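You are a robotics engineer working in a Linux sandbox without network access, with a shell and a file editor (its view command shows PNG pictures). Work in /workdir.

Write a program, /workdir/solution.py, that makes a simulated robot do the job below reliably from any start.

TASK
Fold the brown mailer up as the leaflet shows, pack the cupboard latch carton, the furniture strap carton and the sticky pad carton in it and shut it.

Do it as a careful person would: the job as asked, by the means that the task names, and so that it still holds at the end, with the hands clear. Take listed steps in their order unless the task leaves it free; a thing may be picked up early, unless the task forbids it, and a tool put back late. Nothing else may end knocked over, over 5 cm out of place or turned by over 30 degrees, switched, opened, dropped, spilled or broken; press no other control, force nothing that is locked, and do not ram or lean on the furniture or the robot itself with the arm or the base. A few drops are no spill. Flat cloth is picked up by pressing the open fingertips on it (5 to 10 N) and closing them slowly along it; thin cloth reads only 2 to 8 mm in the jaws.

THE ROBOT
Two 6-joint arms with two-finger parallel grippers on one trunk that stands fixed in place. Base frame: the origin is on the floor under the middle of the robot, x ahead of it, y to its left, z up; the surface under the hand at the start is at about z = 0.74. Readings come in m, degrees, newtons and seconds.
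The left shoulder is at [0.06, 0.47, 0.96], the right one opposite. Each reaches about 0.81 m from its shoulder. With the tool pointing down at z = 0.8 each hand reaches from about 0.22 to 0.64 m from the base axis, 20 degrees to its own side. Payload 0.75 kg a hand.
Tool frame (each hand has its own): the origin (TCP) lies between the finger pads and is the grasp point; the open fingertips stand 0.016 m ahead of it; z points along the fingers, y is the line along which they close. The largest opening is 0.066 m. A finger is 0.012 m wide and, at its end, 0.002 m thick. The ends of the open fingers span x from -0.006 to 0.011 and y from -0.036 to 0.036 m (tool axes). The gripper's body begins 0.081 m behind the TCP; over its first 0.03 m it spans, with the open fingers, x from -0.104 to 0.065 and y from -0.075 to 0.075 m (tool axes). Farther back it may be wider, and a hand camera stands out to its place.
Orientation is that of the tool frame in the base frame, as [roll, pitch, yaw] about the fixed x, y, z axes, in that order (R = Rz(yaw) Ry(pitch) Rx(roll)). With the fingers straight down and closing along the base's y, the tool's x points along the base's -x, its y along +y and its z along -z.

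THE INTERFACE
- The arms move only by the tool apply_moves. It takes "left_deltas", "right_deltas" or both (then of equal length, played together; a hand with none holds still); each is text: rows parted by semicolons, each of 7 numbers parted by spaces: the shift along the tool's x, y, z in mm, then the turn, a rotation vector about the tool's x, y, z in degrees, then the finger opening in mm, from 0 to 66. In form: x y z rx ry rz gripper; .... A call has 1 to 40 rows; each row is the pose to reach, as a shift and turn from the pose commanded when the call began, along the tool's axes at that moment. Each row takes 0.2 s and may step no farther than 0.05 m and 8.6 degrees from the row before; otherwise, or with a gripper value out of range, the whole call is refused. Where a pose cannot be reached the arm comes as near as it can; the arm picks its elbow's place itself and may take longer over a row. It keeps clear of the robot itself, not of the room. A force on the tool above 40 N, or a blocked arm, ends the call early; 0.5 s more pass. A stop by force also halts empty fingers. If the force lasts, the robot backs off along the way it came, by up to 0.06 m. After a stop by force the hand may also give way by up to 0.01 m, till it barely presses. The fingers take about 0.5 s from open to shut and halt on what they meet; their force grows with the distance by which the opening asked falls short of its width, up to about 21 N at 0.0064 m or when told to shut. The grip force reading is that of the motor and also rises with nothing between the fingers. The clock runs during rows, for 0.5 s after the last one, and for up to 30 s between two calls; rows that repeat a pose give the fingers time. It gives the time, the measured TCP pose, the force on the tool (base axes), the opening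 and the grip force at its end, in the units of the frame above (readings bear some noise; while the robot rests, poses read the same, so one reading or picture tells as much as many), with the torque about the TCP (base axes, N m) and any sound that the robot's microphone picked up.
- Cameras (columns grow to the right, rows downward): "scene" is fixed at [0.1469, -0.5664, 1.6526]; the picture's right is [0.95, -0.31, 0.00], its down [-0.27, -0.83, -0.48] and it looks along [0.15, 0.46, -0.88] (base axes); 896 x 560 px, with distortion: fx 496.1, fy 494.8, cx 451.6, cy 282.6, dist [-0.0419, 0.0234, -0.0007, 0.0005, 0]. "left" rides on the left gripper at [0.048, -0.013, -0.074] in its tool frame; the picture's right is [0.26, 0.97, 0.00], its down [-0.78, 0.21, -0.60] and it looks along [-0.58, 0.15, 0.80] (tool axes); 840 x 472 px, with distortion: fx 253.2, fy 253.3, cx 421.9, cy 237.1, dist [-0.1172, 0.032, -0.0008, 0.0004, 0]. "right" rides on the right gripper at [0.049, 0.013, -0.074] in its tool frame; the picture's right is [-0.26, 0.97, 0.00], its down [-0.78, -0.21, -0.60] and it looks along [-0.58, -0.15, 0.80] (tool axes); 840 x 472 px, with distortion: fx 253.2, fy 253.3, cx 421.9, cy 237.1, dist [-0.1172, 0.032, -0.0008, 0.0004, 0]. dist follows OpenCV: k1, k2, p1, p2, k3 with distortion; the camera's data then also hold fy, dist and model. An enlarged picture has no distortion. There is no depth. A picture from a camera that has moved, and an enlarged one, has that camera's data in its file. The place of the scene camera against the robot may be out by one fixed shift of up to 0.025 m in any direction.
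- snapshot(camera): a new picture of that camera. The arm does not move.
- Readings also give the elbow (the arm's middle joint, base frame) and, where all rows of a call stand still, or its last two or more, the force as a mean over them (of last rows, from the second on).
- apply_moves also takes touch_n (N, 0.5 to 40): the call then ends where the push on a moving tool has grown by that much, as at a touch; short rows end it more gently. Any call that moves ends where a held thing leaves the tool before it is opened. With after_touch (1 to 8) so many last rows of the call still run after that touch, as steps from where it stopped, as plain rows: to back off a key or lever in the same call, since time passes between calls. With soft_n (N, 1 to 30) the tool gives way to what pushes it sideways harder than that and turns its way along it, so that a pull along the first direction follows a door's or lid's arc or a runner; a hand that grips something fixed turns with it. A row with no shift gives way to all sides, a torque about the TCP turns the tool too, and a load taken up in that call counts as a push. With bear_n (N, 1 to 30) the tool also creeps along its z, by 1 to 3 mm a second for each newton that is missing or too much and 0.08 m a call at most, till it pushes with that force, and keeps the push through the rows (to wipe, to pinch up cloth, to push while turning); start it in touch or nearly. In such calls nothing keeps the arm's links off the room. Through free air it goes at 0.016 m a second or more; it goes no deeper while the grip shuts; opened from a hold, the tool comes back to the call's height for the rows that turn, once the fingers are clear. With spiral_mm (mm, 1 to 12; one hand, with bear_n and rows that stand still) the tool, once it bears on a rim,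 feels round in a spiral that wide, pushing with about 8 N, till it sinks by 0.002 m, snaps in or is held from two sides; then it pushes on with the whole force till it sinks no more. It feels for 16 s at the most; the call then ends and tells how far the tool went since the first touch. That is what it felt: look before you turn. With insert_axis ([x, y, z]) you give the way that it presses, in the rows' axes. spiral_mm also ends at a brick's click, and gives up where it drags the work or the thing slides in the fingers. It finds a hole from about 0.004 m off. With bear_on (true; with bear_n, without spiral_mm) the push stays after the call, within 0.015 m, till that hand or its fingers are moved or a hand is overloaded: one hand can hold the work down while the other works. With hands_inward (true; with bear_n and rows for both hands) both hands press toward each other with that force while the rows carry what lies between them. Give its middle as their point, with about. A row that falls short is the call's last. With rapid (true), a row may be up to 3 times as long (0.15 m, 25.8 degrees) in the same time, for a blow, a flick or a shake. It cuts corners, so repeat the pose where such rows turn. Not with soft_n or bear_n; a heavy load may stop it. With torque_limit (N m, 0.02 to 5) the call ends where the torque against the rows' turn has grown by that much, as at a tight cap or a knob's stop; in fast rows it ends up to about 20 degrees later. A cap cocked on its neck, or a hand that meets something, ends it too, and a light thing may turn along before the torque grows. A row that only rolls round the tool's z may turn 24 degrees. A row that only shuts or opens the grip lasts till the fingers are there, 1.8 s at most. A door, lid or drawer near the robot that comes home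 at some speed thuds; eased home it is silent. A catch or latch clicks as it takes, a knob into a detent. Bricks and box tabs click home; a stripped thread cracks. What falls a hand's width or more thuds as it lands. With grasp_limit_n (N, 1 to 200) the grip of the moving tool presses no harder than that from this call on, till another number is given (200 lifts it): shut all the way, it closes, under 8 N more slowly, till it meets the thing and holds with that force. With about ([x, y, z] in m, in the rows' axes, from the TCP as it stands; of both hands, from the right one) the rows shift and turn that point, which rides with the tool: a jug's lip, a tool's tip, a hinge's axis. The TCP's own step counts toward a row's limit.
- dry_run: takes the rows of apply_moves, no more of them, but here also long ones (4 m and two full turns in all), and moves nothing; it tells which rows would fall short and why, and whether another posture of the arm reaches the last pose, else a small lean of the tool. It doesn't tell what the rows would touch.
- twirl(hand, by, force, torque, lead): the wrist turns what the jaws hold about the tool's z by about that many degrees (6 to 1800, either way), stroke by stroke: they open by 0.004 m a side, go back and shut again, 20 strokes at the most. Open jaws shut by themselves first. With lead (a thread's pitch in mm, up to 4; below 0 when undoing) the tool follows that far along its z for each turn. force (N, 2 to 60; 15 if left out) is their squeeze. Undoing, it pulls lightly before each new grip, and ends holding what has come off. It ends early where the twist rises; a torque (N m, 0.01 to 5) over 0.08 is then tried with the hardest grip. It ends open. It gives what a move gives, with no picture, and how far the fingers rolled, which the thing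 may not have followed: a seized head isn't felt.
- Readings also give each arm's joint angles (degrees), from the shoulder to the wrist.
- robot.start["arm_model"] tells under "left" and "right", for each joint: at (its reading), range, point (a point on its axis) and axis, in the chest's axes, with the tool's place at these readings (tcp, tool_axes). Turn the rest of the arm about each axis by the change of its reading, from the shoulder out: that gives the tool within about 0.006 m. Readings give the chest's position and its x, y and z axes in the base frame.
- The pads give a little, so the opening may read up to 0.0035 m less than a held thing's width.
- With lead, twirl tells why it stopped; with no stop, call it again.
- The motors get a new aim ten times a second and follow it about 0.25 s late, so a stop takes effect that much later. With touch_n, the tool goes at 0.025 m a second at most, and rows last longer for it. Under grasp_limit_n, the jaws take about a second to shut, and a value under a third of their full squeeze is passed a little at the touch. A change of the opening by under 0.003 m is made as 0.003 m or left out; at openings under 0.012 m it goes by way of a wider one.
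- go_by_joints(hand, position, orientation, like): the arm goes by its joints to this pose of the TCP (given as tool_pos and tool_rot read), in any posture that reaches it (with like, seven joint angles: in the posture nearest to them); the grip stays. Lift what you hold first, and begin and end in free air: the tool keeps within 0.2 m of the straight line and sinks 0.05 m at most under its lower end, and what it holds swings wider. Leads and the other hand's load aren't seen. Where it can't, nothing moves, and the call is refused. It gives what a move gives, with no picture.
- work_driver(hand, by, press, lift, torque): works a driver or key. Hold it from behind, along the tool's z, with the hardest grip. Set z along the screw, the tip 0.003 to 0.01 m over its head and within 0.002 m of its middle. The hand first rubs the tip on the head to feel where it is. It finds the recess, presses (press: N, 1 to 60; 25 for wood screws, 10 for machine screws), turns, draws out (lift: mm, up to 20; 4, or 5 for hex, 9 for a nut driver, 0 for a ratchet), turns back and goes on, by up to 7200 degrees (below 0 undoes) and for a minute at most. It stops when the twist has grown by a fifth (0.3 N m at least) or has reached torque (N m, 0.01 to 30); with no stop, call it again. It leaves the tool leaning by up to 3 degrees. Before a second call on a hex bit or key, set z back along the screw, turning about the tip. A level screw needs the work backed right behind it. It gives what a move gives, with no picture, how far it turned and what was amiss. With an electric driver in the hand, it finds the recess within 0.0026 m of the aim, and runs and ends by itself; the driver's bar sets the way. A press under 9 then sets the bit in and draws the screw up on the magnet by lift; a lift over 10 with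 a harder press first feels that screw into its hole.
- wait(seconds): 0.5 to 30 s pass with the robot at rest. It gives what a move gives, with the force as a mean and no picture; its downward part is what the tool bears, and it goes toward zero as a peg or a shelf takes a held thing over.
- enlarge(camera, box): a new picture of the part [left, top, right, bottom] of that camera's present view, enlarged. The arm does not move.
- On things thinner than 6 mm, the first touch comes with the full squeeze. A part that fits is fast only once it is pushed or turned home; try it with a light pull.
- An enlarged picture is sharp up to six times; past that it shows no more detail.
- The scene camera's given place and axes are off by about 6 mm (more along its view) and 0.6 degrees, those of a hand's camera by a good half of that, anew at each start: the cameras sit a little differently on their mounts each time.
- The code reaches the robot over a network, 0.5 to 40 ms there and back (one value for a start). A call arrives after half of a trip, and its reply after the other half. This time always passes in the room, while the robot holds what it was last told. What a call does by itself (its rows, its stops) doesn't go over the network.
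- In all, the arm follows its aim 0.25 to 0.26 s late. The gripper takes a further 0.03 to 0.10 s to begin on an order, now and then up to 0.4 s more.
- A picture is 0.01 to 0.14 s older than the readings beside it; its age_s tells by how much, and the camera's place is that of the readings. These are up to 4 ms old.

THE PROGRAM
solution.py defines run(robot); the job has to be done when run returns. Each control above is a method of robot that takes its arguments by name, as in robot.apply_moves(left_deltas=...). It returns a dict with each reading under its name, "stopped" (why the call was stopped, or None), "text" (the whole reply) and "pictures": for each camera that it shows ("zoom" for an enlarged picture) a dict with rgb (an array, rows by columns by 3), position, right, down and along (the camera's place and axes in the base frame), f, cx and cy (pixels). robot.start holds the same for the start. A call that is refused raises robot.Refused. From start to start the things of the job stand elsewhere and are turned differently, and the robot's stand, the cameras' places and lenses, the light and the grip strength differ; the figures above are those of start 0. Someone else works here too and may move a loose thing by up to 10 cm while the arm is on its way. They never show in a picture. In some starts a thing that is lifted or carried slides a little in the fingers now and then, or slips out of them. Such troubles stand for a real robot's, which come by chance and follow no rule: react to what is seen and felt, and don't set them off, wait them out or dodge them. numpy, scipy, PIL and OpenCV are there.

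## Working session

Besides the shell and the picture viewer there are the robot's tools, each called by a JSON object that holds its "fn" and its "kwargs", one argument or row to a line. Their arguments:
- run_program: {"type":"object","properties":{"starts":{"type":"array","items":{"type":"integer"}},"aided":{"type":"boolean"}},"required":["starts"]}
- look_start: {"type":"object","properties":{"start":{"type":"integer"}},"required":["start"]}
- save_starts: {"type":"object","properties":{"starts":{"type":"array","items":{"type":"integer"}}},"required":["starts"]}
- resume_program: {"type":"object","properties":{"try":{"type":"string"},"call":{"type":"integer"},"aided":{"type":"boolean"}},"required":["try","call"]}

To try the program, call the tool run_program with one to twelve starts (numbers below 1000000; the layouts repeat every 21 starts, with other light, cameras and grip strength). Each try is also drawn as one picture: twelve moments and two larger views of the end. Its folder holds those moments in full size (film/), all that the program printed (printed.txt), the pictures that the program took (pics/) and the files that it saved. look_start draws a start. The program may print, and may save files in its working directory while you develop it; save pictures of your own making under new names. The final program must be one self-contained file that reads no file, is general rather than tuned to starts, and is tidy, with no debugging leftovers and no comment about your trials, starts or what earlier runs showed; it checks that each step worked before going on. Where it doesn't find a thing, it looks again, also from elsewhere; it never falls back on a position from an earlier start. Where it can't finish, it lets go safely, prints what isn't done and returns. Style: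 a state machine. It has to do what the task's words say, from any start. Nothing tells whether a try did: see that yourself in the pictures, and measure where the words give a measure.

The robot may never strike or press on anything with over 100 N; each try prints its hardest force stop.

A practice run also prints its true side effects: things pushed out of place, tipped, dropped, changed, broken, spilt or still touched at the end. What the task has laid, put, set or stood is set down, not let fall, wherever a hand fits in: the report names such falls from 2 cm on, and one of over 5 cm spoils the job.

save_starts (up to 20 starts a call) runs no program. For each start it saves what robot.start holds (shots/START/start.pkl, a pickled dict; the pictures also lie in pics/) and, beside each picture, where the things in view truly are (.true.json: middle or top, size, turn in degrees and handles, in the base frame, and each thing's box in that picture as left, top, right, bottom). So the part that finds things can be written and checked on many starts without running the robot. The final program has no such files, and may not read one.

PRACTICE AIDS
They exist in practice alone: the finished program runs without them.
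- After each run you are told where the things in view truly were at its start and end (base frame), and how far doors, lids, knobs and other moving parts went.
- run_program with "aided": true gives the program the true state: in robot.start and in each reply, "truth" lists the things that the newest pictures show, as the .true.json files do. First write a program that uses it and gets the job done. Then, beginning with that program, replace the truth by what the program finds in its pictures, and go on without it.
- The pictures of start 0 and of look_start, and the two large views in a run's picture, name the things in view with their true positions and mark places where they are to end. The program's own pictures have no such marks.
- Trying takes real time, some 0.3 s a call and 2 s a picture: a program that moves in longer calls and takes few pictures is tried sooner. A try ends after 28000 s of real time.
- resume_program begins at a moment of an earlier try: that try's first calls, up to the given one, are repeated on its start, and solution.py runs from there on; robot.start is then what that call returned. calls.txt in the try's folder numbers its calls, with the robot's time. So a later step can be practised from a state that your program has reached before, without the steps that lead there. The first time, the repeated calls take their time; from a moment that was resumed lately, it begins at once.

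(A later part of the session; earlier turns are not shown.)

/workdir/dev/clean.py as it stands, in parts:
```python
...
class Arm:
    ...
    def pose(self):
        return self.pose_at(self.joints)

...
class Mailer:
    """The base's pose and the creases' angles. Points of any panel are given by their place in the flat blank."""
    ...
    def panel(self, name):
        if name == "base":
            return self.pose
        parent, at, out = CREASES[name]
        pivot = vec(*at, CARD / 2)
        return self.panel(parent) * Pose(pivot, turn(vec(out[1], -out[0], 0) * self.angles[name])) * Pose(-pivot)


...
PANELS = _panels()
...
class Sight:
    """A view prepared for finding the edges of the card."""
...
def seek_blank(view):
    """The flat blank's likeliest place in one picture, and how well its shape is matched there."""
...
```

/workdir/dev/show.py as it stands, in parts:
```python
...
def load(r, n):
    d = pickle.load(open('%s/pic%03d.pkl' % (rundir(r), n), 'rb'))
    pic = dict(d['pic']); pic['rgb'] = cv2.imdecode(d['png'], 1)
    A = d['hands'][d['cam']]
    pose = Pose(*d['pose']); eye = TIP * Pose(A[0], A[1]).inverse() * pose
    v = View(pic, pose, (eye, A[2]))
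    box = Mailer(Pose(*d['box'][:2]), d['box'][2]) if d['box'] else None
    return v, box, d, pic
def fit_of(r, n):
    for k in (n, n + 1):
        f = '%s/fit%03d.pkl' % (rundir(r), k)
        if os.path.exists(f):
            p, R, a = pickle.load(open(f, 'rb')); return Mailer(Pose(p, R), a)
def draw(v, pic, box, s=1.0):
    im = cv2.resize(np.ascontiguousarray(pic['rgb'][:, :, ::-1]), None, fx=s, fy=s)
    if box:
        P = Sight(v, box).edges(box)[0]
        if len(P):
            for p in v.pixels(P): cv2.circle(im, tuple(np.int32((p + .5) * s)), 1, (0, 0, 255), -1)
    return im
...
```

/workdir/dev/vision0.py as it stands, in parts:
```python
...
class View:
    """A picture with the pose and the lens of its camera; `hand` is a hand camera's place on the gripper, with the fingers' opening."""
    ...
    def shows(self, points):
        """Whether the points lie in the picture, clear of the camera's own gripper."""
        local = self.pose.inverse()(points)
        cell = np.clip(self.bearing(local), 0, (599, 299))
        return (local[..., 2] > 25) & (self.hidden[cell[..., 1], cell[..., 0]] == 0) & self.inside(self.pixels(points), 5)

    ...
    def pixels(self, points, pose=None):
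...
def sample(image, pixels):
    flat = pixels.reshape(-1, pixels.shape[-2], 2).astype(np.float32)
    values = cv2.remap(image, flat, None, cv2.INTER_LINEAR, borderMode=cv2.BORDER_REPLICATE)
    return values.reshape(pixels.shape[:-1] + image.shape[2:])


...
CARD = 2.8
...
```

```bash
cd /workdir/runs/059_start2; grep -v "measure_arms\|travel\|recover" trace.txt | cut -c1-170 | grep -v "hold_base\|lift_off" | head -150; cd /workdir/dev; python3 - <<'EOF'
from show import *
ims=[]
for n in (78,80):
    v,box,d,pic=load('058',n); s=Sight(v,box)
    ims+=[draw(v,pic,None), np.uint8(np.dstack([s.card]*3)*255)]
cv2.imwrite('/workdir/v/a.png',np.vstack([np.hstack(ims[:2]),np.hstack(ims[2:])]))
EOF
```

```text
== fold the left ears  ck05_183.pkl t0 real0
 LOOK ears:3 p4 [388.1  -2.6] -0.8 341/411 341/411 | dB -4.9 3.4 0.2 z0 t0 fw=76(78) bw=74(71) lfe=-6(-5) (1s)
  fold_ear:12<ears:6             #191 l tip [-82.8 125.8  15.1] err [-0.2 -2.2  1.7] F [-2  2  2] w0.0
  fold_ear:14<ears:6             #192 l tip [-46.5  92.1  21.7] err [ 2.2  2.1 -0.2] F [-2  3  2] w45.0
      [f5] dB -4.9 3.4 0.2 z0 t0 lfe=-6(93)
  fold_ear:15<ears:6             #195 l tip [-51.   68.2  18.9] err [ 4.5  3.2 -1.3] F [-2  4  3] w22.6
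      [f6] dB -4.9 3.4 0.2 z0 t0 lfe=-6(142)
  fold_ear:16<ears:6             #197 l tip [-58.1  65.6  17. ] err [ 2.7  0.6 -1.9] F [ 7 -8 -1] w5.6
      [f7] dB -4.9 3.4 1.2 z0 t0 lfe=-6(172)
  fold_ear:17<ears:6             #199 l tip [-64.  155.6  82.7] err [-0.4 -0.2  1.2] F [ 3 -2 -3] w45.6
      [f8] dB -4.9 3.4 1.2 z0 t0 lfe=-6(90)
  fold_ear:12<ears:6             #201 l tip [ 83.7 126.8   9.2] err [-2.8 -1.2 -2.1] F [-4  1  2] w0.0
  fold_ear:14<ears:6             #202 l tip [52.3 93.5 22.1] err [ 2.8  3.5 -0. ] F [-4  2  3] w44.3
      [f9] dB -4.9 3.4 1.2 z0 t0 lbe=-9(89)
  fold_ear:15<ears:6             #204 l tip [65.4 69.9 36.7] err [ 3.6  4.9 -2.7] F [-4  3  1] w22.3
      [f10] dB -4.9 3.4 1.2 z0 t0 bw=74(66) lbe=-9(139)
  fold_ear:16<ears:6             #206 l tip [70.3 68.8 36.5] err [ 3.   3.8 -1.3] F [-3  4  4] w5.0
      [f11] dB -5.9 3.4 1.2 z0 t0 lbe=-9(172)
  fold_ear:17<ears:6             #208 l tip [ 64.8 174.8  74.5] err [-0.2  1.9 -0.6] F [ 6 -2 -3] w46.2
      [f12] dB -5.9 3.4 1.2 z0 t0 lbe=-9(90)
 LOOK ears:10 p14 [388.2  -3.3] -1.2 650/762 650/762 | dB -4.8 2.7 0.8 z0 t0 lfe=95(90) (3s)
== fold the right ears  ck06_214.pkl t312 real65
 LOOK ears:3 p18 [390.2  -4. ] -1.4 280/419 281/418 | dB -2.8 2.0 0.6 z0 t0 fw=73(74) bw=68(69) rfe=-7(-6) (1s)
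  fold_ear:12<ears:6             #222 r tip [ -84.7 -125.2   12.1] err [0.  2.8 0.4] F [-1 -1  4] w0.0
  fold_ear:14<ears:6             #223 r tip [-49.2 -92.1  20.8] err [ 0.4 -2.1 -1.5] F [-2 -4  3] w45.0
      [f19] dB -3.8 2.0 0.6 z0 t0 rfe=-7(93)
  fold_ear:15<ears:6             #225 r tip [-54.9 -67.   19.7] err [ 1.5 -2.  -0.5] F [-1 -4  4] w22.3
      [f20] dB -3.8 2.0 0.6 z0 t0 rfe=-7(146)
  fold_ear:16<ears:6             #227 r tip [-58.3 -66.   17.7] err [ 3.5 -1.  -0.9] F [5 5 0] w5.3
      [f21] dB -4.8 1.0 -0.4 z0 t0 rfe=-7(172)
  fold_ear:17<ears:6             #229 r tip [ -69.1 -155.3   83.2] err [-1.7  0.5  2.2] F [ 2  2 -3] w46.5
      [f22] dB -4.8 1.0 -0.4 z0 t0 rfe=-7(91)
  fold_ear:12<ears:6             #231 r tip [  79.4 -128.7    5.8] err [-5.7 -0.7 -3.6] F [-5 -3  3] w0.0
  fold_ear:14<ears:6             #232 r tip [ 51.3 -90.6  22.2] err [-0.2 -0.6 -0.5] F [-4 -2  3] w44.3
      [f23] dB -4.8 1.0 -0.4 z0 t0 rbe=-7(20)
  fold_ear:15<ears:6             #234 r tip [ 65.3 -65.8  37.2] err [-0.1 -0.8 -1.5] F [-5 -2  2] w22.3
      [f24] dB -4.8 1.0 -0.4 z0 t0 rbe=-7(20)
  fold_ear:16<ears:6             #236 r tip [ 71.  -67.2  35.4] err [ 0.4 -2.2 -1.2] F [-7 -5  6] w2.2
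      [f25] dB -3.8 2.0 -0.4 z0 t0 rbe=-7(9)
  fold_ear:17<ears:6             #238 r tip [  72.5 -175.1   71.6] err [ 0.6 -2.3 -2.4] F [ 5  1 -4] w46.2
      [f26] dB -3.8 2.0 -0.4 z0 t0 rbe=-7(15)
 LOOK ears:10 p28 [389.   -1.8] -0.9 595/771 596/771 | dB -5.0 4.2 0.1 z0 t0 rfe=93(91) rbe=13(15) (3s)
!!  the right back ear stands at 13 degrees
      [f29] dB -5.0 4.2 0.1 z0 t0
== fold the right ears  ck06_251.pkl t370 real125
 LOOK ears:3 p33 [392.5  -5.4] -0.8 285/453 287/456 | dB -3.5 1.6 0.2 z0 t0 fw=72(72) bw=67(67) rfe=98(91) (1s)
  fold_ear:12<ears:6             #259 r tip [  75.1 -129.5    8.9] err [-1.  -1.5 -3.6] F [-4 -3  3] w0.0
  fold_ear:14<ears:6             #260 r tip [ 55.5 -95.3  21.8] err [ 3.3 -5.3 -1.1] F [-5 -3  3] w45.0
      [f34] dB -3.5 1.6 0.2 z0 t0 rfe=98(91) rbe=14(85)
  fold_ear:15<ears:6             #262 r tip [ 69.4 -70.9  34.3] err [ 2.8 -5.9 -4.1] F [-5 -3  3] w22.3
      [f35] dB -3.5 1.6 0.2 z0 t0 bw=67(56) rfe=98(91) rbe=14(138)
  fold_ear:16<ears:6             #264 r tip [ 72.4 -70.3  34.5] err [ 0.7 -5.3 -1.6] F [-9 -7  5] w4.7
      [f36] dB -3.5 1.6 0.2 z0 t0 rfe=98(91) rbe=14(172)
  fold_ear:17<ears:6             #266 r tip [  75.8 -174.7   70.9] err [ 1.7 -1.9 -2.5] F [ 4  2 -4] w45.9
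      [f37] dB -3.5 1.6 0.2 z0 t0 rbe=14(91)
 LOOK ears:10 p39 [390.9  -4.4] -0.6 653/765 653/765 | dB -5.1 2.6 0.4 z0 t0 rfe=92(91) rbe=92(91) (3s)
== fold the right side  ck07_272.pkl t397 real164
  hold_ears:10<side:3            #273 l tip [  3.3  87.2 126.2] err [-2.1 -0.2 -3.3] F [-4  4  0] w66.0
 LOOK hold_ears:11<side:3 p41 [391.6  -4.8] -0.7 448/509 448/509 | dB -4.4 2.2 0.3 z0 t0 fw=72(72) bw=63(62) lfe=90(90) lbe=88(90) (0s)
  hold_ears:12<side:3            #276 l tip [ 5.7 91.9 77.2] err [ 0.2  1.3 -2.3] F [-2  0  2] w66.0
  hold_ears:14<side:3            #281 l tip [ 1.1 89.9 59. ] err [ 1.1 -0.7  0.6] F [-1  0 26] w25.7
  lift_edge:2<raise_side:11      #282 r tip [  -1.5 -217.3   49.4] err [ 1.5 -0.5 -0.6] F [-4 -3  1] w50.8
 LOOK lift_edge:3<raise_side:11 p43 [390.5  -5.3] -0.3 122/162 114/162 | dB -5.5 2.7 0.7 z1 t0 (0s)
  lift_edge:12<raise_side:11     #285 r tip [  -3.  -216.9   14.9] err [ 0.  -0.9  1.4] F [2 0 2] w50.8
  lift_edge:14<raise_side:11     #290 r tip [  -1.3 -216.4    3.2] err [ 1.7 -0.4 -0.3] F [-3 -2 11] w51.2
      [f44] dB -5.5 2.7 0.7 z1 t0
  lift_edge:15<raise_side:11     #292 r tip [  -2.  -208.3    3.7] err [1.  1.8 0.2] F [-2 -8  6] w52.4
      [f45] dB -5.5 2.7 0.7 z1 t0
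  lift_edge:17<raise_side:11     #294 r tip [  -3.3 -207.7   16. ] err [-0.3  1.6 -1.9] F [ 3 -2 -4] w52.1
      [f46] dB -5.5 1.7 0.7 z0 t0
  lift_edge:17<raise_side:11     #296 r tip [  -3.3 -206.2   30. ] err [-0.3  0.5 -1. ] F [ 6 -1 -3] w51.8
      [f47] dB -5.5 1.7 0.7 z0 t0 rwt=0(7) riw=0(7)
  lift_edge:17<raise_side:11     #298 r tip [  -3.2 -203.1   40.8] err [-0.2 -0.9 -2.6] F [ 4 -3 -2] w52.1
      [f48] dB -5.5 1.7 0.7 z0 t0 rwt=0(11) riw=0(11)
  lift_edge:17<raise_side:11     #300 r tip [  -3.3 -198.9   51.4] err [-0.3 -3.  -3.3] F [ 5 -2 -1] w51.8
      [f49] dB -5.5 1.7 0.7 z0 t0 rwt=0(16) riw=0(15)
  lift_edge:17<raise_side:11     #302 r tip [  -3.5 -191.7   60.5] err [-0.5 -3.4 -4.3] F [ 3 -2 -1] w51.5
      [f50] dB -5.5 1.7 0.7 z0 t0 rwt=0(26) riw=0(17)
  lift_edge:17<raise_side:11     #304 r tip [  -3.2 -184.3   69. ] err [-0.2 -4.9 -4.2] F [ 3 -4  1] w51.2
      [f51] dB -5.5 1.7 0.7 z0 t0 rwt=0(34) riw=0(19)
  lift_edge:18<raise_side:11     #306 r tip [  -2.5 -215.2   80.9] err [ 0.5 -1.7 -0.3] F [ 3  2 -3] w50.8
      [f52] dB -5.5 1.7 0.7 z1 t0 rwt=0(11)
 LOOK lift_edge:20<raise_side:11 p53 [392.2  -3.4] -0.8 136/227 139/228 | dB -3.8 3.6 0.2 z1 t0 rwt=6(11) riw=28(3) (0s)
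  raise_side:13<side:7           #309 r tip [  -0.6 -227.5   48.8] err [ 2.4 -3.3 -0.5] F [ 0 -1  2] w40.3
  raise_side:15<side:7           #311 r tip [  -4.5 -123.9  124.9] err [-1.5  0.8 -1.4] F [-5 -3  0] w40.3
      [f54] dB -3.8 3.6 0.2 z0 t0
  raise_side:16<side:7           #313 r tip [  -3.5 -250.4  103.2] err [-0.5 -0.4 -1.8] F [1 0 2] w40.3
      [f55] dB -3.8 3.6 0.2 z0 t0 riw=28(3)
 LOOK raise_side:18<side:7 p56 [393.  -4.] -1.0 158/319 158/319 158/319 158/319 | dB -3.0 3.0 0.0 z0 t0 rwt=6(11) riw=27(3) (1s)
!!  the right outer wall stands at 6 degrees
      [f57] dB -3.0 3.0 0.0 z0 t0 riw=27(3)
== fold the right side  ck07_322.pkl t462 real249
  hold_ears:10<side:3            #323 l tip [ -0.4  88.9 122.3] err [-0.5 -1.7  0.6] F [-3  4  0] w39.7
 LOOK hold_ears:11<side:3 p59 [391.1  -4.1] -0.7 382/488 381/490 | dB -4.9 2.9 0.3 z0 t0 fw=77(78) bw=73(73) lfe=92(89) lbe=87(90) riw=27(3) (0s)
  hold_ears:12<side:3            #326 l tip [ 0.2 89.3 76.8] err [-2.3 -0.9 -0.1] F [ 1 -1  2] w61.7
  hold_ears:14<side:3            #331 l tip [ 0.6 90.  58.3] err [ 0.5 -0.1 -0. ] F [-1  1 25] w26.0
  raise_side:13<side:7           #332 r tip [  -3.2 -220.6   60.4] err [-0.2  0.4 -1.2] F [0 1 1] w39.1
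  raise_side:15<side:7           #333 r tip [  -4.5 -124.9  124.8] err [-1.5  1.4 -1.2] F [-5 -4  0] w39.1
      [f60] dB -4.9 2.9 0.3 z0 t0
  raise_side:16<side:7           #335 r tip [  -3.9 -249.5  104.9] err [-0.9  0.5 -0.1] F [ 1 -1  2] w39.1
      [f61] dB -4.9 2.9 0.3 z0 t0 riw=27(3)
 LOOK raise_side:18<side:7 p62 [392.3  -3.9] -0.7 186/325 187/323 | dB -3.7 3.1 0.3 z0 t0 rwt=5(11) riw=24(3) (0s)
!!  the right outer wall stands at 7 degrees
      [f63] dB -3.7 3.1 0.3 z0 t0 riw=24(3)
== fold the right side  ck07_344.pkl t506 real298
  hold_ears:10<side:3            #345 l tip [ -1.7  89.3 120.6] err [-1.7 -0.8 -1.1] F [-2  3  0] w39.7
 LOOK hold_ears:11<side:3 p65 [391.3  -4.2] -0.6 365/485 363/485 | dB -4.7 2.8 0.4 z0 t0 fw=77(78) bw=73(73) lfe=92(90) lbe=87(90) riw=24(3) (0s)
  hold_ears:12<side:3            #348 l tip [ 1.5 90.  75.1] err [-1.  -0.4 -1.8] F [1 0 1] w61.4
  hold_ears:14<side:3            #351 l tip [-0.1 90.9 59.5] err [-0.2  0.5  1.2] F [ 0  0 23] w27.0
  raise_side:13<side:7           #352 r tip [  -3.5 -222.    61.8] err [-0.5 -0.3 -0.3] F [2 1 3] w39.7
  raise_side:15<side:7           #353 r tip [  -3.8 -128.2  124.7] err [-0.8  1.  -0.8] F [-4 -2  0] w39.7
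      [f66] dB -4.7 2.8 0.4 z0 t0
  raise_side:16<side:7           #355 r tip [  -2.9 -249.2  105.3] err [0.1 0.8 0.3] F [0 1 2] w39.7
      [f67] dB -4.7 2.8 0.4 z0 t0 riw=24(3)
 LOOK raise_side:18<side:7 p68 [393.2  -4.1] -1.1 146/323 147/323 148/323 147/323 | dB -2.8 2.9 -0.1 z0 t0 rwt=5(11) riw=24(3) (1s)
!!  the right outer wall stands at 10 degrees
      [f69] dB -2.8 2.9 -0.1 z0 t0 riw=24(3)
== fold the right side  ck07_364.pkl t548 real343
  hold_ears:10<side:3            #365 l tip [ -0.2  89.7 123.9] err [-0.2 -0.7  2.2] F [-4  2  0] w40.3
 LOOK hold_ears:11<side:3 p71 [391.5  -4.5] -0.7 386/493 385/503 | dB -4.5 2.5 0.3 z0 t0 fw=77(78) bw=73(73) lfe=94(90) lbe=86(90) riw=24(3) (0s)
  hold_ears:12<side:3            #368 l tip [ 1.5 89.7 76.6] err [-0.8 -0.1 -0.3] F [2 0 2] w61.7
  hold_ears:14<side:3            #373 l tip [ 0.3 92.  58.2] err [ 0.2  2.1 -0.1] F [-3  2 25] w26.0
  raise_side:13<side:7           #374 r tip [  -3.3 -219.7   66.6] err [-0.3  0.4 -0.4] F [1 2 2] w39.1
  raise_side:15<side:7           #375 r tip [  -4.  -129.4  124. ] err [-1.   0.4 -1.3] F [-3 -3  0] w39.1
      [f72] dB -4.5 2.5 0.3 z0 t0
  raise_side:16<side:7           #377 r tip [  -1.1 -249.5  105.2] err [1.9 0.5 0.2] F [0 1 2] w39.1
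      [f73] dB -4.5 2.5 0.3 z0 t0 riw=24(3)
 LOOK raise_side:18<side:7 p74 [392.3  -3.9] -0.6 176/319 177/320 | dB -3.7 3.1 0.4 z0 t0 rwt=5(11) riw=24(3) (0s)
  roll_side:22<side:8            #380 r tip [  -2.3 -247.2   81.5] err [0.7 0.3 0.8] F [1 0 2] w0.0
  roll_side:23<side:8            #381 r tip [  -3.1 -159.6   61.9] err [-0.1  0.4 -0.1] F [ 1  0 -3] w0.0
  roll_side:25<side:8            #382 r tip [ -2.3 -96.8  74.3] err [ 0.7  0.1 -1.1] F [-4 -3  1] w24.2
  roll_side:26<side:8            #383 r tip [-11.7 -72.7  75. ] err [-8.7 14.1  2. ] F [-4 -3  2] w24.2
  roll_side:27<side:8            #384 r tip [ -3.5 -80.   60.7] err [-0.5  6.8  6.7] F [-2 -4 23] w20.5
  roll_side:29<side:8            #385 r tip [ -0.1 -76.7  23.6] err [ 2.9 -0.6  0.8] F [2 1 4] w42.2
  roll_side:30<side:8            #386 r tip [ -2.2 -90.4  23. ] err [ 0.8 -0.4  2. ] F [3 5 0] w0.0
  roll_side:31<side:8            #387 r tip [ -0.2 -94.5  19.5] err [ 2.8 -4.5 -1.5] F [-3 -6  2] w0.0
  roll_side:33<side:8            #388 r tip [  0.3 -90.3  20.7] err [ 3.3 -0.3  6.7] F [-1 -1 33] w0.0
  roll_side:34<side:8            #389 r tip [ -3.9 -88.3  86.5] err [-0.9 -2.3 -3.5] F [ 1 -1 -3] w36.3
  roll_side:36<side:8            #390 r tip [ -3.3 -79.5  80.4] err [-0.3 -0.5 -1.6] F [-2 -3  2] w0.0
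  roll_side:37<side:8            #391 r tip [ -8.6 -87.7  47.8] err [ -5.6  -8.7 -20.2] F [ 0  0 10] w0.0
  roll_side:38<side:8            #392 r tip [  -2.1 -149.8  121. ] err [0.9 0.2 1. ] F [ 4  2 -4] w0.0
 LOOK side:12 p76 [390.9  -2.8] -1.2 506/713 488/744 447/700 574/794 506/713 490/747 447/700 574/794 | dB -5.1 4.2 0.8 z0 t0 rfe=92(62) row=0(0) rwt=6(11) riw=6(3) (5s)
!!  the right outer wall stands at 0 degrees
      [f77] dB -5.1 4.2 0.8 z0 t0 rfe=92(62)
== end t632 real455
```

View /workdir/v/a.png

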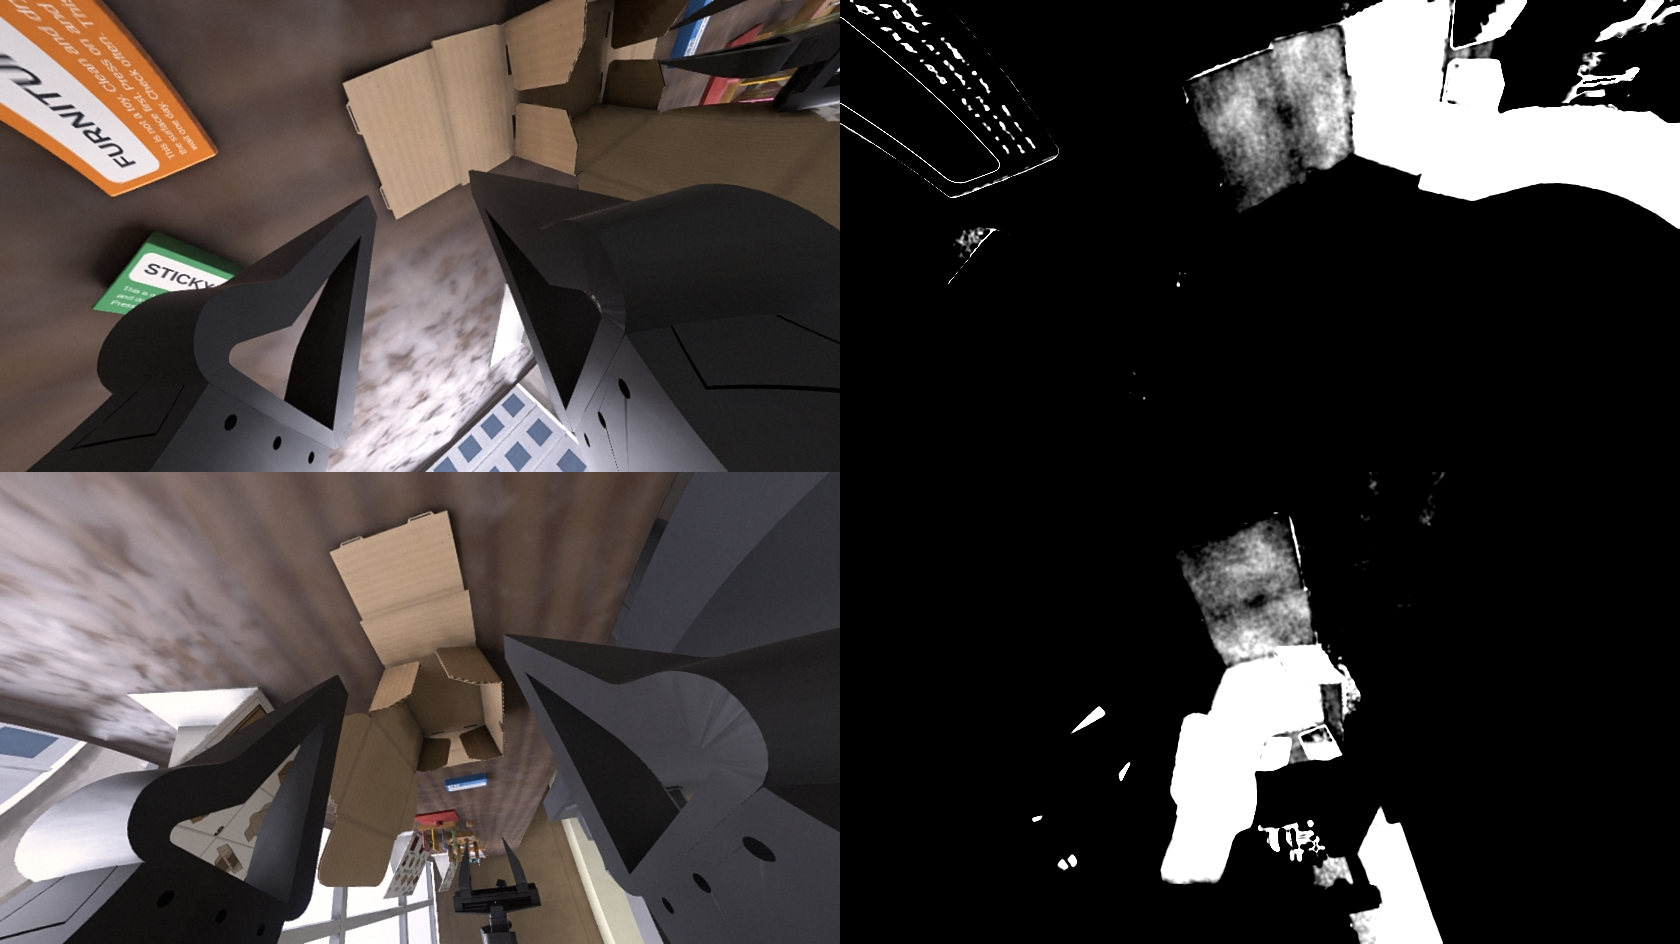

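```bash
cd /workdir/dev; cat vision0.py | sed -n 1,75p; python3 - <<'EOF'
from show import *
def stats(v,box):
    logs=np.log(v.smooth+4); soft=cv2.GaussianBlur(logs,(0,0),1.0); red,yel=soft[...,0]-soft[...,1],soft[...,1]-soft[...,2]
    out=[]
    for name in ('left inner wall','right inner wall','left outer wall','right outer wall','lid','base','left front ear','right back ear'):
        c=PANELS[name]; P=box.panel(name)(np.c_[np.vstack([(c+c.mean(0)*k)/(1+k) for k in (.4,1,3)]),np.full(3*len(c),CARD)]); P=P[v.shows(P)]
        if len(P)>3: px=v.pixels(P); out.append('%s %.2f/%.2f'%(''.join(w[0] for w in name.split()),np.median(sample(red,px)),np.median(sample(yel,px))))
    T=box.pose([(u,vv,0) for u in (-100,-80,-140,150,200) for vv in (-260,-220,-180,180,220,260)]); T=T[v.shows(T)]
    if len(T)>3: px=v.pixels(T); out.append('T %.2f/%s'%(np.median(sample(red,px)),np.percentile(sample(yel,px),(20,50,90)).round(2)))
    return ' '.join(out)
for n in (29,30,31,32,39,41,47,48,53,54,66,67,77,78,79,80):
    v,box,d,pic=load('058',n); print(n,d['cam'],stats(v,fit_of('058',n) or box))
import json
for s in range(0,20):
    st=pickle.load(open('/workdir/shots/%d/start.pkl'%s,'rb'))
    for cam in ('left','right'):
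        pic=st['pictures'][cam]; v=View(pic); pose,score=seek_blank(v)
        if score>.5: print(s,cam,stats(v,Mailer(pose)))
EOF
```

```text
# ---------------------------------------------------------------- pictures

FINGER_PARTS = [[(-2.3, 0, 16), (7.5, 0, 16), (7.5, 1.7, 16), (-2.3, 1.7, 16), (-20, 4.5, -33), (15, 4, -25), (15, 20, -25), (-20, 24, -33)],
                [(x, y, z) for x, z in ((-20, -33), (16, -31), (24, -41), (24, -60), (-25, -60)) for y in (4, 29)],
                [(x, y, z) for x in (-25, 18) for y, z in ((5, -52), (24, -52), (32, -66), (5, -66))]]


class View:
    """A picture with the pose and the lens of its camera; `hand` is a hand camera's place on the gripper, with the fingers' opening."""

    def __init__(self, picture, pose=None, hand=None):
        self.rgb = np.asarray(picture["rgb"])
        axes = np.array([picture["right"], picture["down"], picture["along"]], float).T
        self.pose = pose or Pose(np.array(picture["position"], float) * 1000, Rotation.from_matrix(axes).as_matrix())
        self.focal = vec(picture["f"], picture.get("fy", picture["f"]))
        self.centre = vec(picture["cx"], picture["cy"])
        self.lens = np.array(picture.get("dist") if picture.get("dist") is not None else np.zeros(5), float)
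        self.smooth = cv2.GaussianBlur(self.rgb.astype(np.float32), (0, 0), 0.7)
        self.tan = self.smooth @ np.float32([0.6, 1.0, -1.1])
        self.hidden = np.zeros((300, 600), np.uint8)
        if hand:
            eye, width = hand
            self.hidden[195:] = 1
            for part in FINGER_PARTS:
                for mirror in (vec(1, 1, 1), vec(1, -1, 1)):
                    corners = self.bearing(eye.inverse()((np.array(part) + (0, width / 2, 0)) * mirror))
                    cv2.fillConvexPoly(self.hidden, cv2.convexHull(corners), 1)
            self.hidden = cv2.dilate(self.hidden, np.ones((5, 5), np.uint8))

    @staticmethod
    def bearing(local):
        return np.int32(np.clip(local[..., :2] / np.maximum(local[..., 2:], 1), -20, 20) * 100 + (300, 150))

    def shows(self, points):
        """Whether the points lie in the picture, clear of the camera's own gripper."""
        local = self.pose.inverse()(points)
        cell = np.clip(self.bearing(local), 0, (599, 299))
        return (local[..., 2] > 25) & (self.hidden[cell[..., 1], cell[..., 0]] == 0) & self.inside(self.pixels(points), 5)

    def on_plane(self, pixels, height):
        """Where the pixels' rays meet a level plane."""
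        K = np.array([[self.focal[0], 0, self.centre[0]], [0, self.focal[1], self.centre[1]], [0, 0, 1]])
        rays = np.c_[cv2.undistortPoints(pixels[:, None], K, self.lens)[:, 0], np.ones(len(pixels))] @ self.pose.R.T
        return self.pose.p + rays * (height - self.pose.p[2]) / np.minimum(rays[:, 2:], -0.05)

    def pixels(self, points, pose=None):
        pose = pose or self.pose
        local = (points - pose.p) @ pose.R
        depth = np.maximum(local[..., 2], 1.0)
        x, y = np.clip(local[..., 0] / depth, -3, 3), np.clip(local[..., 1] / depth, -3, 3)
        k1, k2, p1, p2, k3 = self.lens
        r2 = x * x + y * y
        radial = 1 + r2 * (k1 + r2 * (k2 + r2 * k3))
        return np.stack([x * radial + 2 * p1 * x * y + p2 * (r2 + 2 * x * x),
                         y * radial + p1 * (r2 + 2 * y * y) + 2 * p2 * x * y], -1) * self.focal + self.centre

    def inside(self, pixels, margin=3):
        height, width = self.tan.shape
        return ((pixels > margin) & (pixels < vec(width, height) - 1 - margin)).all(-1)

    def normals(self, points, along, outward, pose=None):
        """Pixels of edge points, and the edges' unit normals in the picture, on the side of `outward`."""
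        pixels = self.pixels(points, pose)
        t = self.pixels(points + 0.1 * along, pose) - pixels
        n = np.stack([-t[:, 1], t[:, 0]], 1) / (np.linalg.norm(t, axis=1, keepdims=True) + 1e-12)
        side = np.sum(n * (self.pixels(points + 0.1 * outward, pose) - pixels), 1)
        return pixels, n * np.where(side < 0, -1, 1)[:, None]


def sample(image, pixels):
    flat = pixels.reshape(-1, pixels.shape[-2], 2).astype(np.float32)
    values = cv2.remap(image, flat, None, cv2.INTER_LINEAR, borderMode=cv2.BORDER_REPLICATE)
    return values.reshape(pixels.shape[:-1] + image.shape[2:])
29 left liw 0.11/0.15 riw 0.11/0.13 low 0.11/0.15 row 0.11/0.13 b 0.11/0.15 lfe 0.11/0.13 rbe 0.11/0.14 T 0.13/[-0.04  0.03  0.05]
30 right liw 0.16/0.17 riw 0.17/0.16 low 0.16/0.18 row 0.16/0.16 b 0.17/0.18 lfe 0.16/0.16 rbe 0.16/0.17 T 0.18/[-0.    0.04  0.08]
31 left liw 0.11/0.15 riw 0.11/0.13 low 0.11/0.15 row 0.11/0.13 b 0.11/0.15 lfe 0.11/0.13 rbe 0.11/0.14 T 0.13/[-0.06  0.02  0.05]
32 right liw 0.16/0.18 low 0.17/0.18 l 0.18/0.19 b 0.16/0.18 lfe 0.16/0.17 rbe 0.17/0.18 T 0.19/[0.05 0.07 0.09]
39 right liw 0.17/0.18 riw 0.17/0.17 low 0.18/0.19 row 0.18/0.19 l 0.20/0.26 b 0.20/0.23 lfe 0.18/0.18 rbe 0.23/0.28 T 0.20/[0.05 0.1  0.27]
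41 right liw 0.17/0.18 riw 0.17/0.18 low 0.18/0.19 row 0.18/0.19 l 0.20/0.26 b 0.20/0.22 lfe 0.18/0.18 rbe 0.22/0.28 T 0.20/[0.05 0.1  0.26]
47 left liw 0.11/0.15 riw 0.11/0.14 low 0.13/0.16 row 0.13/0.15 l 0.15/0.22 b 0.17/0.23 lfe 0.11/0.13 rbe 0.16/0.23 T 0.14/[0.02 0.08 0.23]
48 right liw 0.17/0.18 riw 0.17/0.18 low 0.19/0.19 row 0.18/0.20 l 0.21/0.26 b 0.24/0.27 lfe 0.16/0.14 rbe 0.24/0.30 T 0.19/[0.03 0.1  0.26]
53 left liw 0.11/0.15 riw 0.11/0.15 low 0.13/0.16 row 0.13/0.16 l 0.15/0.22 b 0.18/0.22 lfe 0.18/0.21 rbe 0.16/0.22 T 0.14/[0.01 0.09 0.23]
54 right liw 0.17/0.18 riw 0.17/0.18 low 0.25/0.29 row 0.19/0.19 l 0.21/0.26 b 0.22/0.27 lfe 0.31/0.39 rbe 0.24/0.29 T 0.20/[0.04 0.09 0.26]
66 left liw 0.11/0.15 riw 0.11/0.14 low 0.13/0.15 row 0.15/0.18 l 0.14/0.22 b 0.18/0.22 lfe 0.18/0.21 rbe 0.15/0.25 T 0.14/[0.   0.08 0.23]
67 right liw 0.19/0.21 riw 0.17/0.18 low 0.29/0.36 row 0.18/0.18 l 0.21/0.26 b 0.24/0.27 lfe 0.30/0.36 rbe 0.21/0.27 T 0.20/[0.05 0.1  0.27]
77 right riw 0.17/0.18 row 0.18/0.19 b 0.24/0.27 rbe 0.24/0.25 T 0.07/[-0.05 -0.04  0.01]
78 right liw 0.27/0.39 riw 0.19/0.19 low 0.32/0.48 row 0.19/0.17 l 0.20/0.26 b 0.24/0.26 lfe 0.38/0.55 rbe 0.24/0.26 T 0.19/[-0.04  0.08  0.26]
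79 left liw 0.11/0.15 riw 0.15/0.17 low 0.13/0.16 row 0.15/0.17 l 0.14/0.20 b 0.18/0.22 lfe 0.18/0.22 rbe 0.20/0.30 T 0.13/[0.01 0.06 0.22]
80 right liw 0.25/0.28 riw 0.25/0.28 low 0.31/0.40 row 0.24/0.29 l 0.20/0.25 b 0.24/0.27 lfe 0.31/0.38 rbe 0.23/0.25 T 0.20/[0.05 0.09 0.26]
0 left liw 0.17/0.24 riw 0.17/0.24 low 0.18/0.24 row 0.18/0.24 l 0.18/0.21 b 0.18/0.25 rbe 0.17/0.25 T 0.11/[0.01 0.13 0.17]
1 left liw 0.14/0.19 low 0.14/0.20 l 0.14/0.20 b 0.14/0.19 rbe 0.14/0.19 T 0.14/[0.05 0.11 0.23]
1 right riw 0.11/0.17 l 0.12/0.18 rbe 0.11/0.18 T 0.11/[0.05 0.06 0.09]
2 left riw 0.11/0.14 row 0.11/0.13 l 0.11/0.14 b 0.11/0.14 rbe 0.11/0.14 T 0.12/[-0.1   0.02  0.33]
2 right liw 0.17/0.18 riw 0.17/0.17 low 0.17/0.18 row 0.16/0.16 l 0.12/0.09 b 0.17/0.18 rbe 0.17/0.17 T 0.15/[0.02 0.09 0.22]
3 left riw 0.17/0.22 row 0.16/0.22 l 0.16/0.21 b 0.16/0.22 rbe 0.16/0.21 T 0.17/[0.09 0.14 0.24]
3 right liw 0.17/0.22 riw 0.17/0.23 low 0.17/0.22 row 0.17/0.23 l 0.15/0.18 b 0.17/0.23 rbe 0.17/0.23 T 0.16/[0.02 0.08 0.14]
4 left liw 0.12/0.15 low 0.12/0.16 row 0.12/0.15 l 0.00/0.05 b 0.12/0.16 lfe 0.11/0.15 rbe 0.12/0.15 T 0.09/[-0.04  0.02  0.07]
5 left liw 0.15/0.22 low 0.16/0.23 row 0.15/0.21 l 0.14/0.18 b 0.15/0.22 lfe 0.15/0.21 rbe 0.15/0.22 T 0.16/[0.03 0.11 0.16]
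6 left liw 0.20/0.24 riw 0.29/0.26 low 0.21/0.25 row 0.21/0.24 l 0.17/0.22 b 0.21/0.25 lfe 0.21/0.24 rbe 0.21/0.23 T 0.13/[-0.02  0.04  0.13]
6 right riw 0.21/0.20 row 0.16/0.19 l 0.16/0.20 b 0.15/0.20 rbe 0.16/0.19 T 0.18/[0.06 0.08 0.12]
7 left liw 0.15/0.20 riw 0.16/0.20 low 0.15/0.20 row 0.16/0.19 l 0.16/0.20 b 0.16/0.20 rbe 0.12/0.14 T 0.01/[-0.06 -0.05  0.04]
7 right riw 0.17/0.19 row 0.17/0.19 l 0.17/0.19 b 0.17/0.19 rbe 0.17/0.19 T 0.16/[0.   0.04 0.09]
8 left liw 0.06/0.13 riw 0.06/0.14 low 0.06/0.13 row 0.06/0.13 l 0.06/0.13 b 0.06/0.14 lfe 0.06/0.13 rbe 0.06/0.14 T 0.02/[-0.09 -0.02  0.04]
8 right riw 0.04/0.02 row 0.07/0.11 l 0.07/0.18 b 0.08/0.18 rbe 0.08/0.17 T 0.05/[0.01 0.05 0.08]
9 left liw 0.12/0.12 riw 0.12/0.12 low 0.12/0.12 row 0.12/0.12 l 0.12/0.12 b 0.12/0.12 rbe 0.12/0.12 T 0.06/[-0.07 -0.03  0.03]
9 right riw 0.17/0.17 row 0.17/0.17 l 0.17/0.17 rbe 0.17/0.17 T 0.14/[0.02 0.03 0.05]
10 left liw 0.15/0.23 riw 0.15/0.24 low 0.15/0.23 row 0.15/0.24 l 0.15/0.24 b 0.15/0.24 rbe 0.13/0.22 T 0.15/[0.03 0.12 0.16]
10 right riw 0.19/0.25 row 0.18/0.25 l 0.19/0.25 rbe 0.19/0.26 T 0.19/[0.08 0.14 0.2 ]
11 left liw 0.12/0.14 riw 0.12/0.14 low 0.13/0.14 row 0.13/0.13 l 0.13/0.14 b 0.13/0.14 rbe 0.13/0.15 T 0.12/[0.   0.02 0.05]
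12 left liw 0.15/0.21 riw 0.20/0.27 low 0.16/0.21 row 0.15/0.22 l 0.16/0.22 b 0.16/0.22 rbe 0.16/0.24 T 0.17/[0.1  0.12 0.15]
12 right riw 0.24/0.25 row 0.17/0.23 l 0.17/0.24 rbe 0.17/0.24 T 0.15/[0.09 0.15 0.19]
13 left liw 0.07/0.17 low 0.07/0.17 l 0.10/0.18 T 0.07/[0.   0.05 0.11]
13 right liw 0.18/0.21 riw 0.18/0.22 low 0.18/0.22 row 0.18/0.22 l 0.11/0.11 b 0.19/0.23 rbe 0.18/0.22 T 0.14/[0.03 0.1  0.16]
14 left liw 0.10/0.17 riw 0.10/0.18 low 0.10/0.18 row 0.10/0.18 l 0.10/0.18 b 0.10/0.18 rbe 0.00/0.00 T 0.11/[0.05 0.08 0.12]
14 right riw 0.12/0.19 row 0.12/0.18 l 0.12/0.18 b 0.13/0.18 rbe 0.13/0.18 T 0.10/[-0.02  0.04  0.09]
15 left liw 0.13/0.19 low 0.13/0.20 l 0.15/0.20 b 0.13/0.20 lfe 0.15/0.09 T 0.12/[0.01 0.05 0.07]
15 right liw 0.14/0.20 low 0.15/0.20 l 0.16/0.22 rbe 0.16/0.20 T 0.13/[0.02 0.05 0.07]
16 left liw 0.15/0.19 low 0.15/0.18 row 0.14/0.17 l 0.09/0.12 b 0.14/0.18 lfe 0.14/0.18 rbe 0.14/0.17 T 0.16/[0.04 0.07 0.09]
17 left liw 0.16/0.20 riw 0.17/0.21 low 0.16/0.20 row 0.16/0.21 l 0.17/0.21 b 0.17/0.21 rbe 0.07/0.04 T 0.19/[-0.05  0.1   0.12]
17 right liw 0.15/0.19 low 0.15/0.19 l 0.15/0.20 b 0.15/0.20 lfe 0.18/0.11 rbe 0.17/0.11 T 0.16/[0.06 0.08 0.15]
18 left liw 0.18/0.17 riw 0.18/0.18 low 0.18/0.17 row 0.18/0.17 l 0.18/0.18 b 0.18/0.17 rbe 0.18/0.17 T 0.16/[0.02 0.03 0.08]
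18 right riw 0.13/0.04 row 0.13/0.15 l 0.13/0.16 b 0.13/0.15 rbe 0.13/0.13 T 0.14/[-0.    0.03  0.07]
19 left liw 0.12/0.16 riw 0.13/0.17 low 0.12/0.17 row 0.12/0.17 l 0.12/0.17 b 0.12/0.17 rbe 0.12/0.16 T 0.10/[-0.06  0.04  0.12]
19 right riw 0.16/0.18 row 0.16/0.19 l 0.16/0.20 rbe 0.16/0.19 T 0.14/[0.01 0.09 0.15]
```

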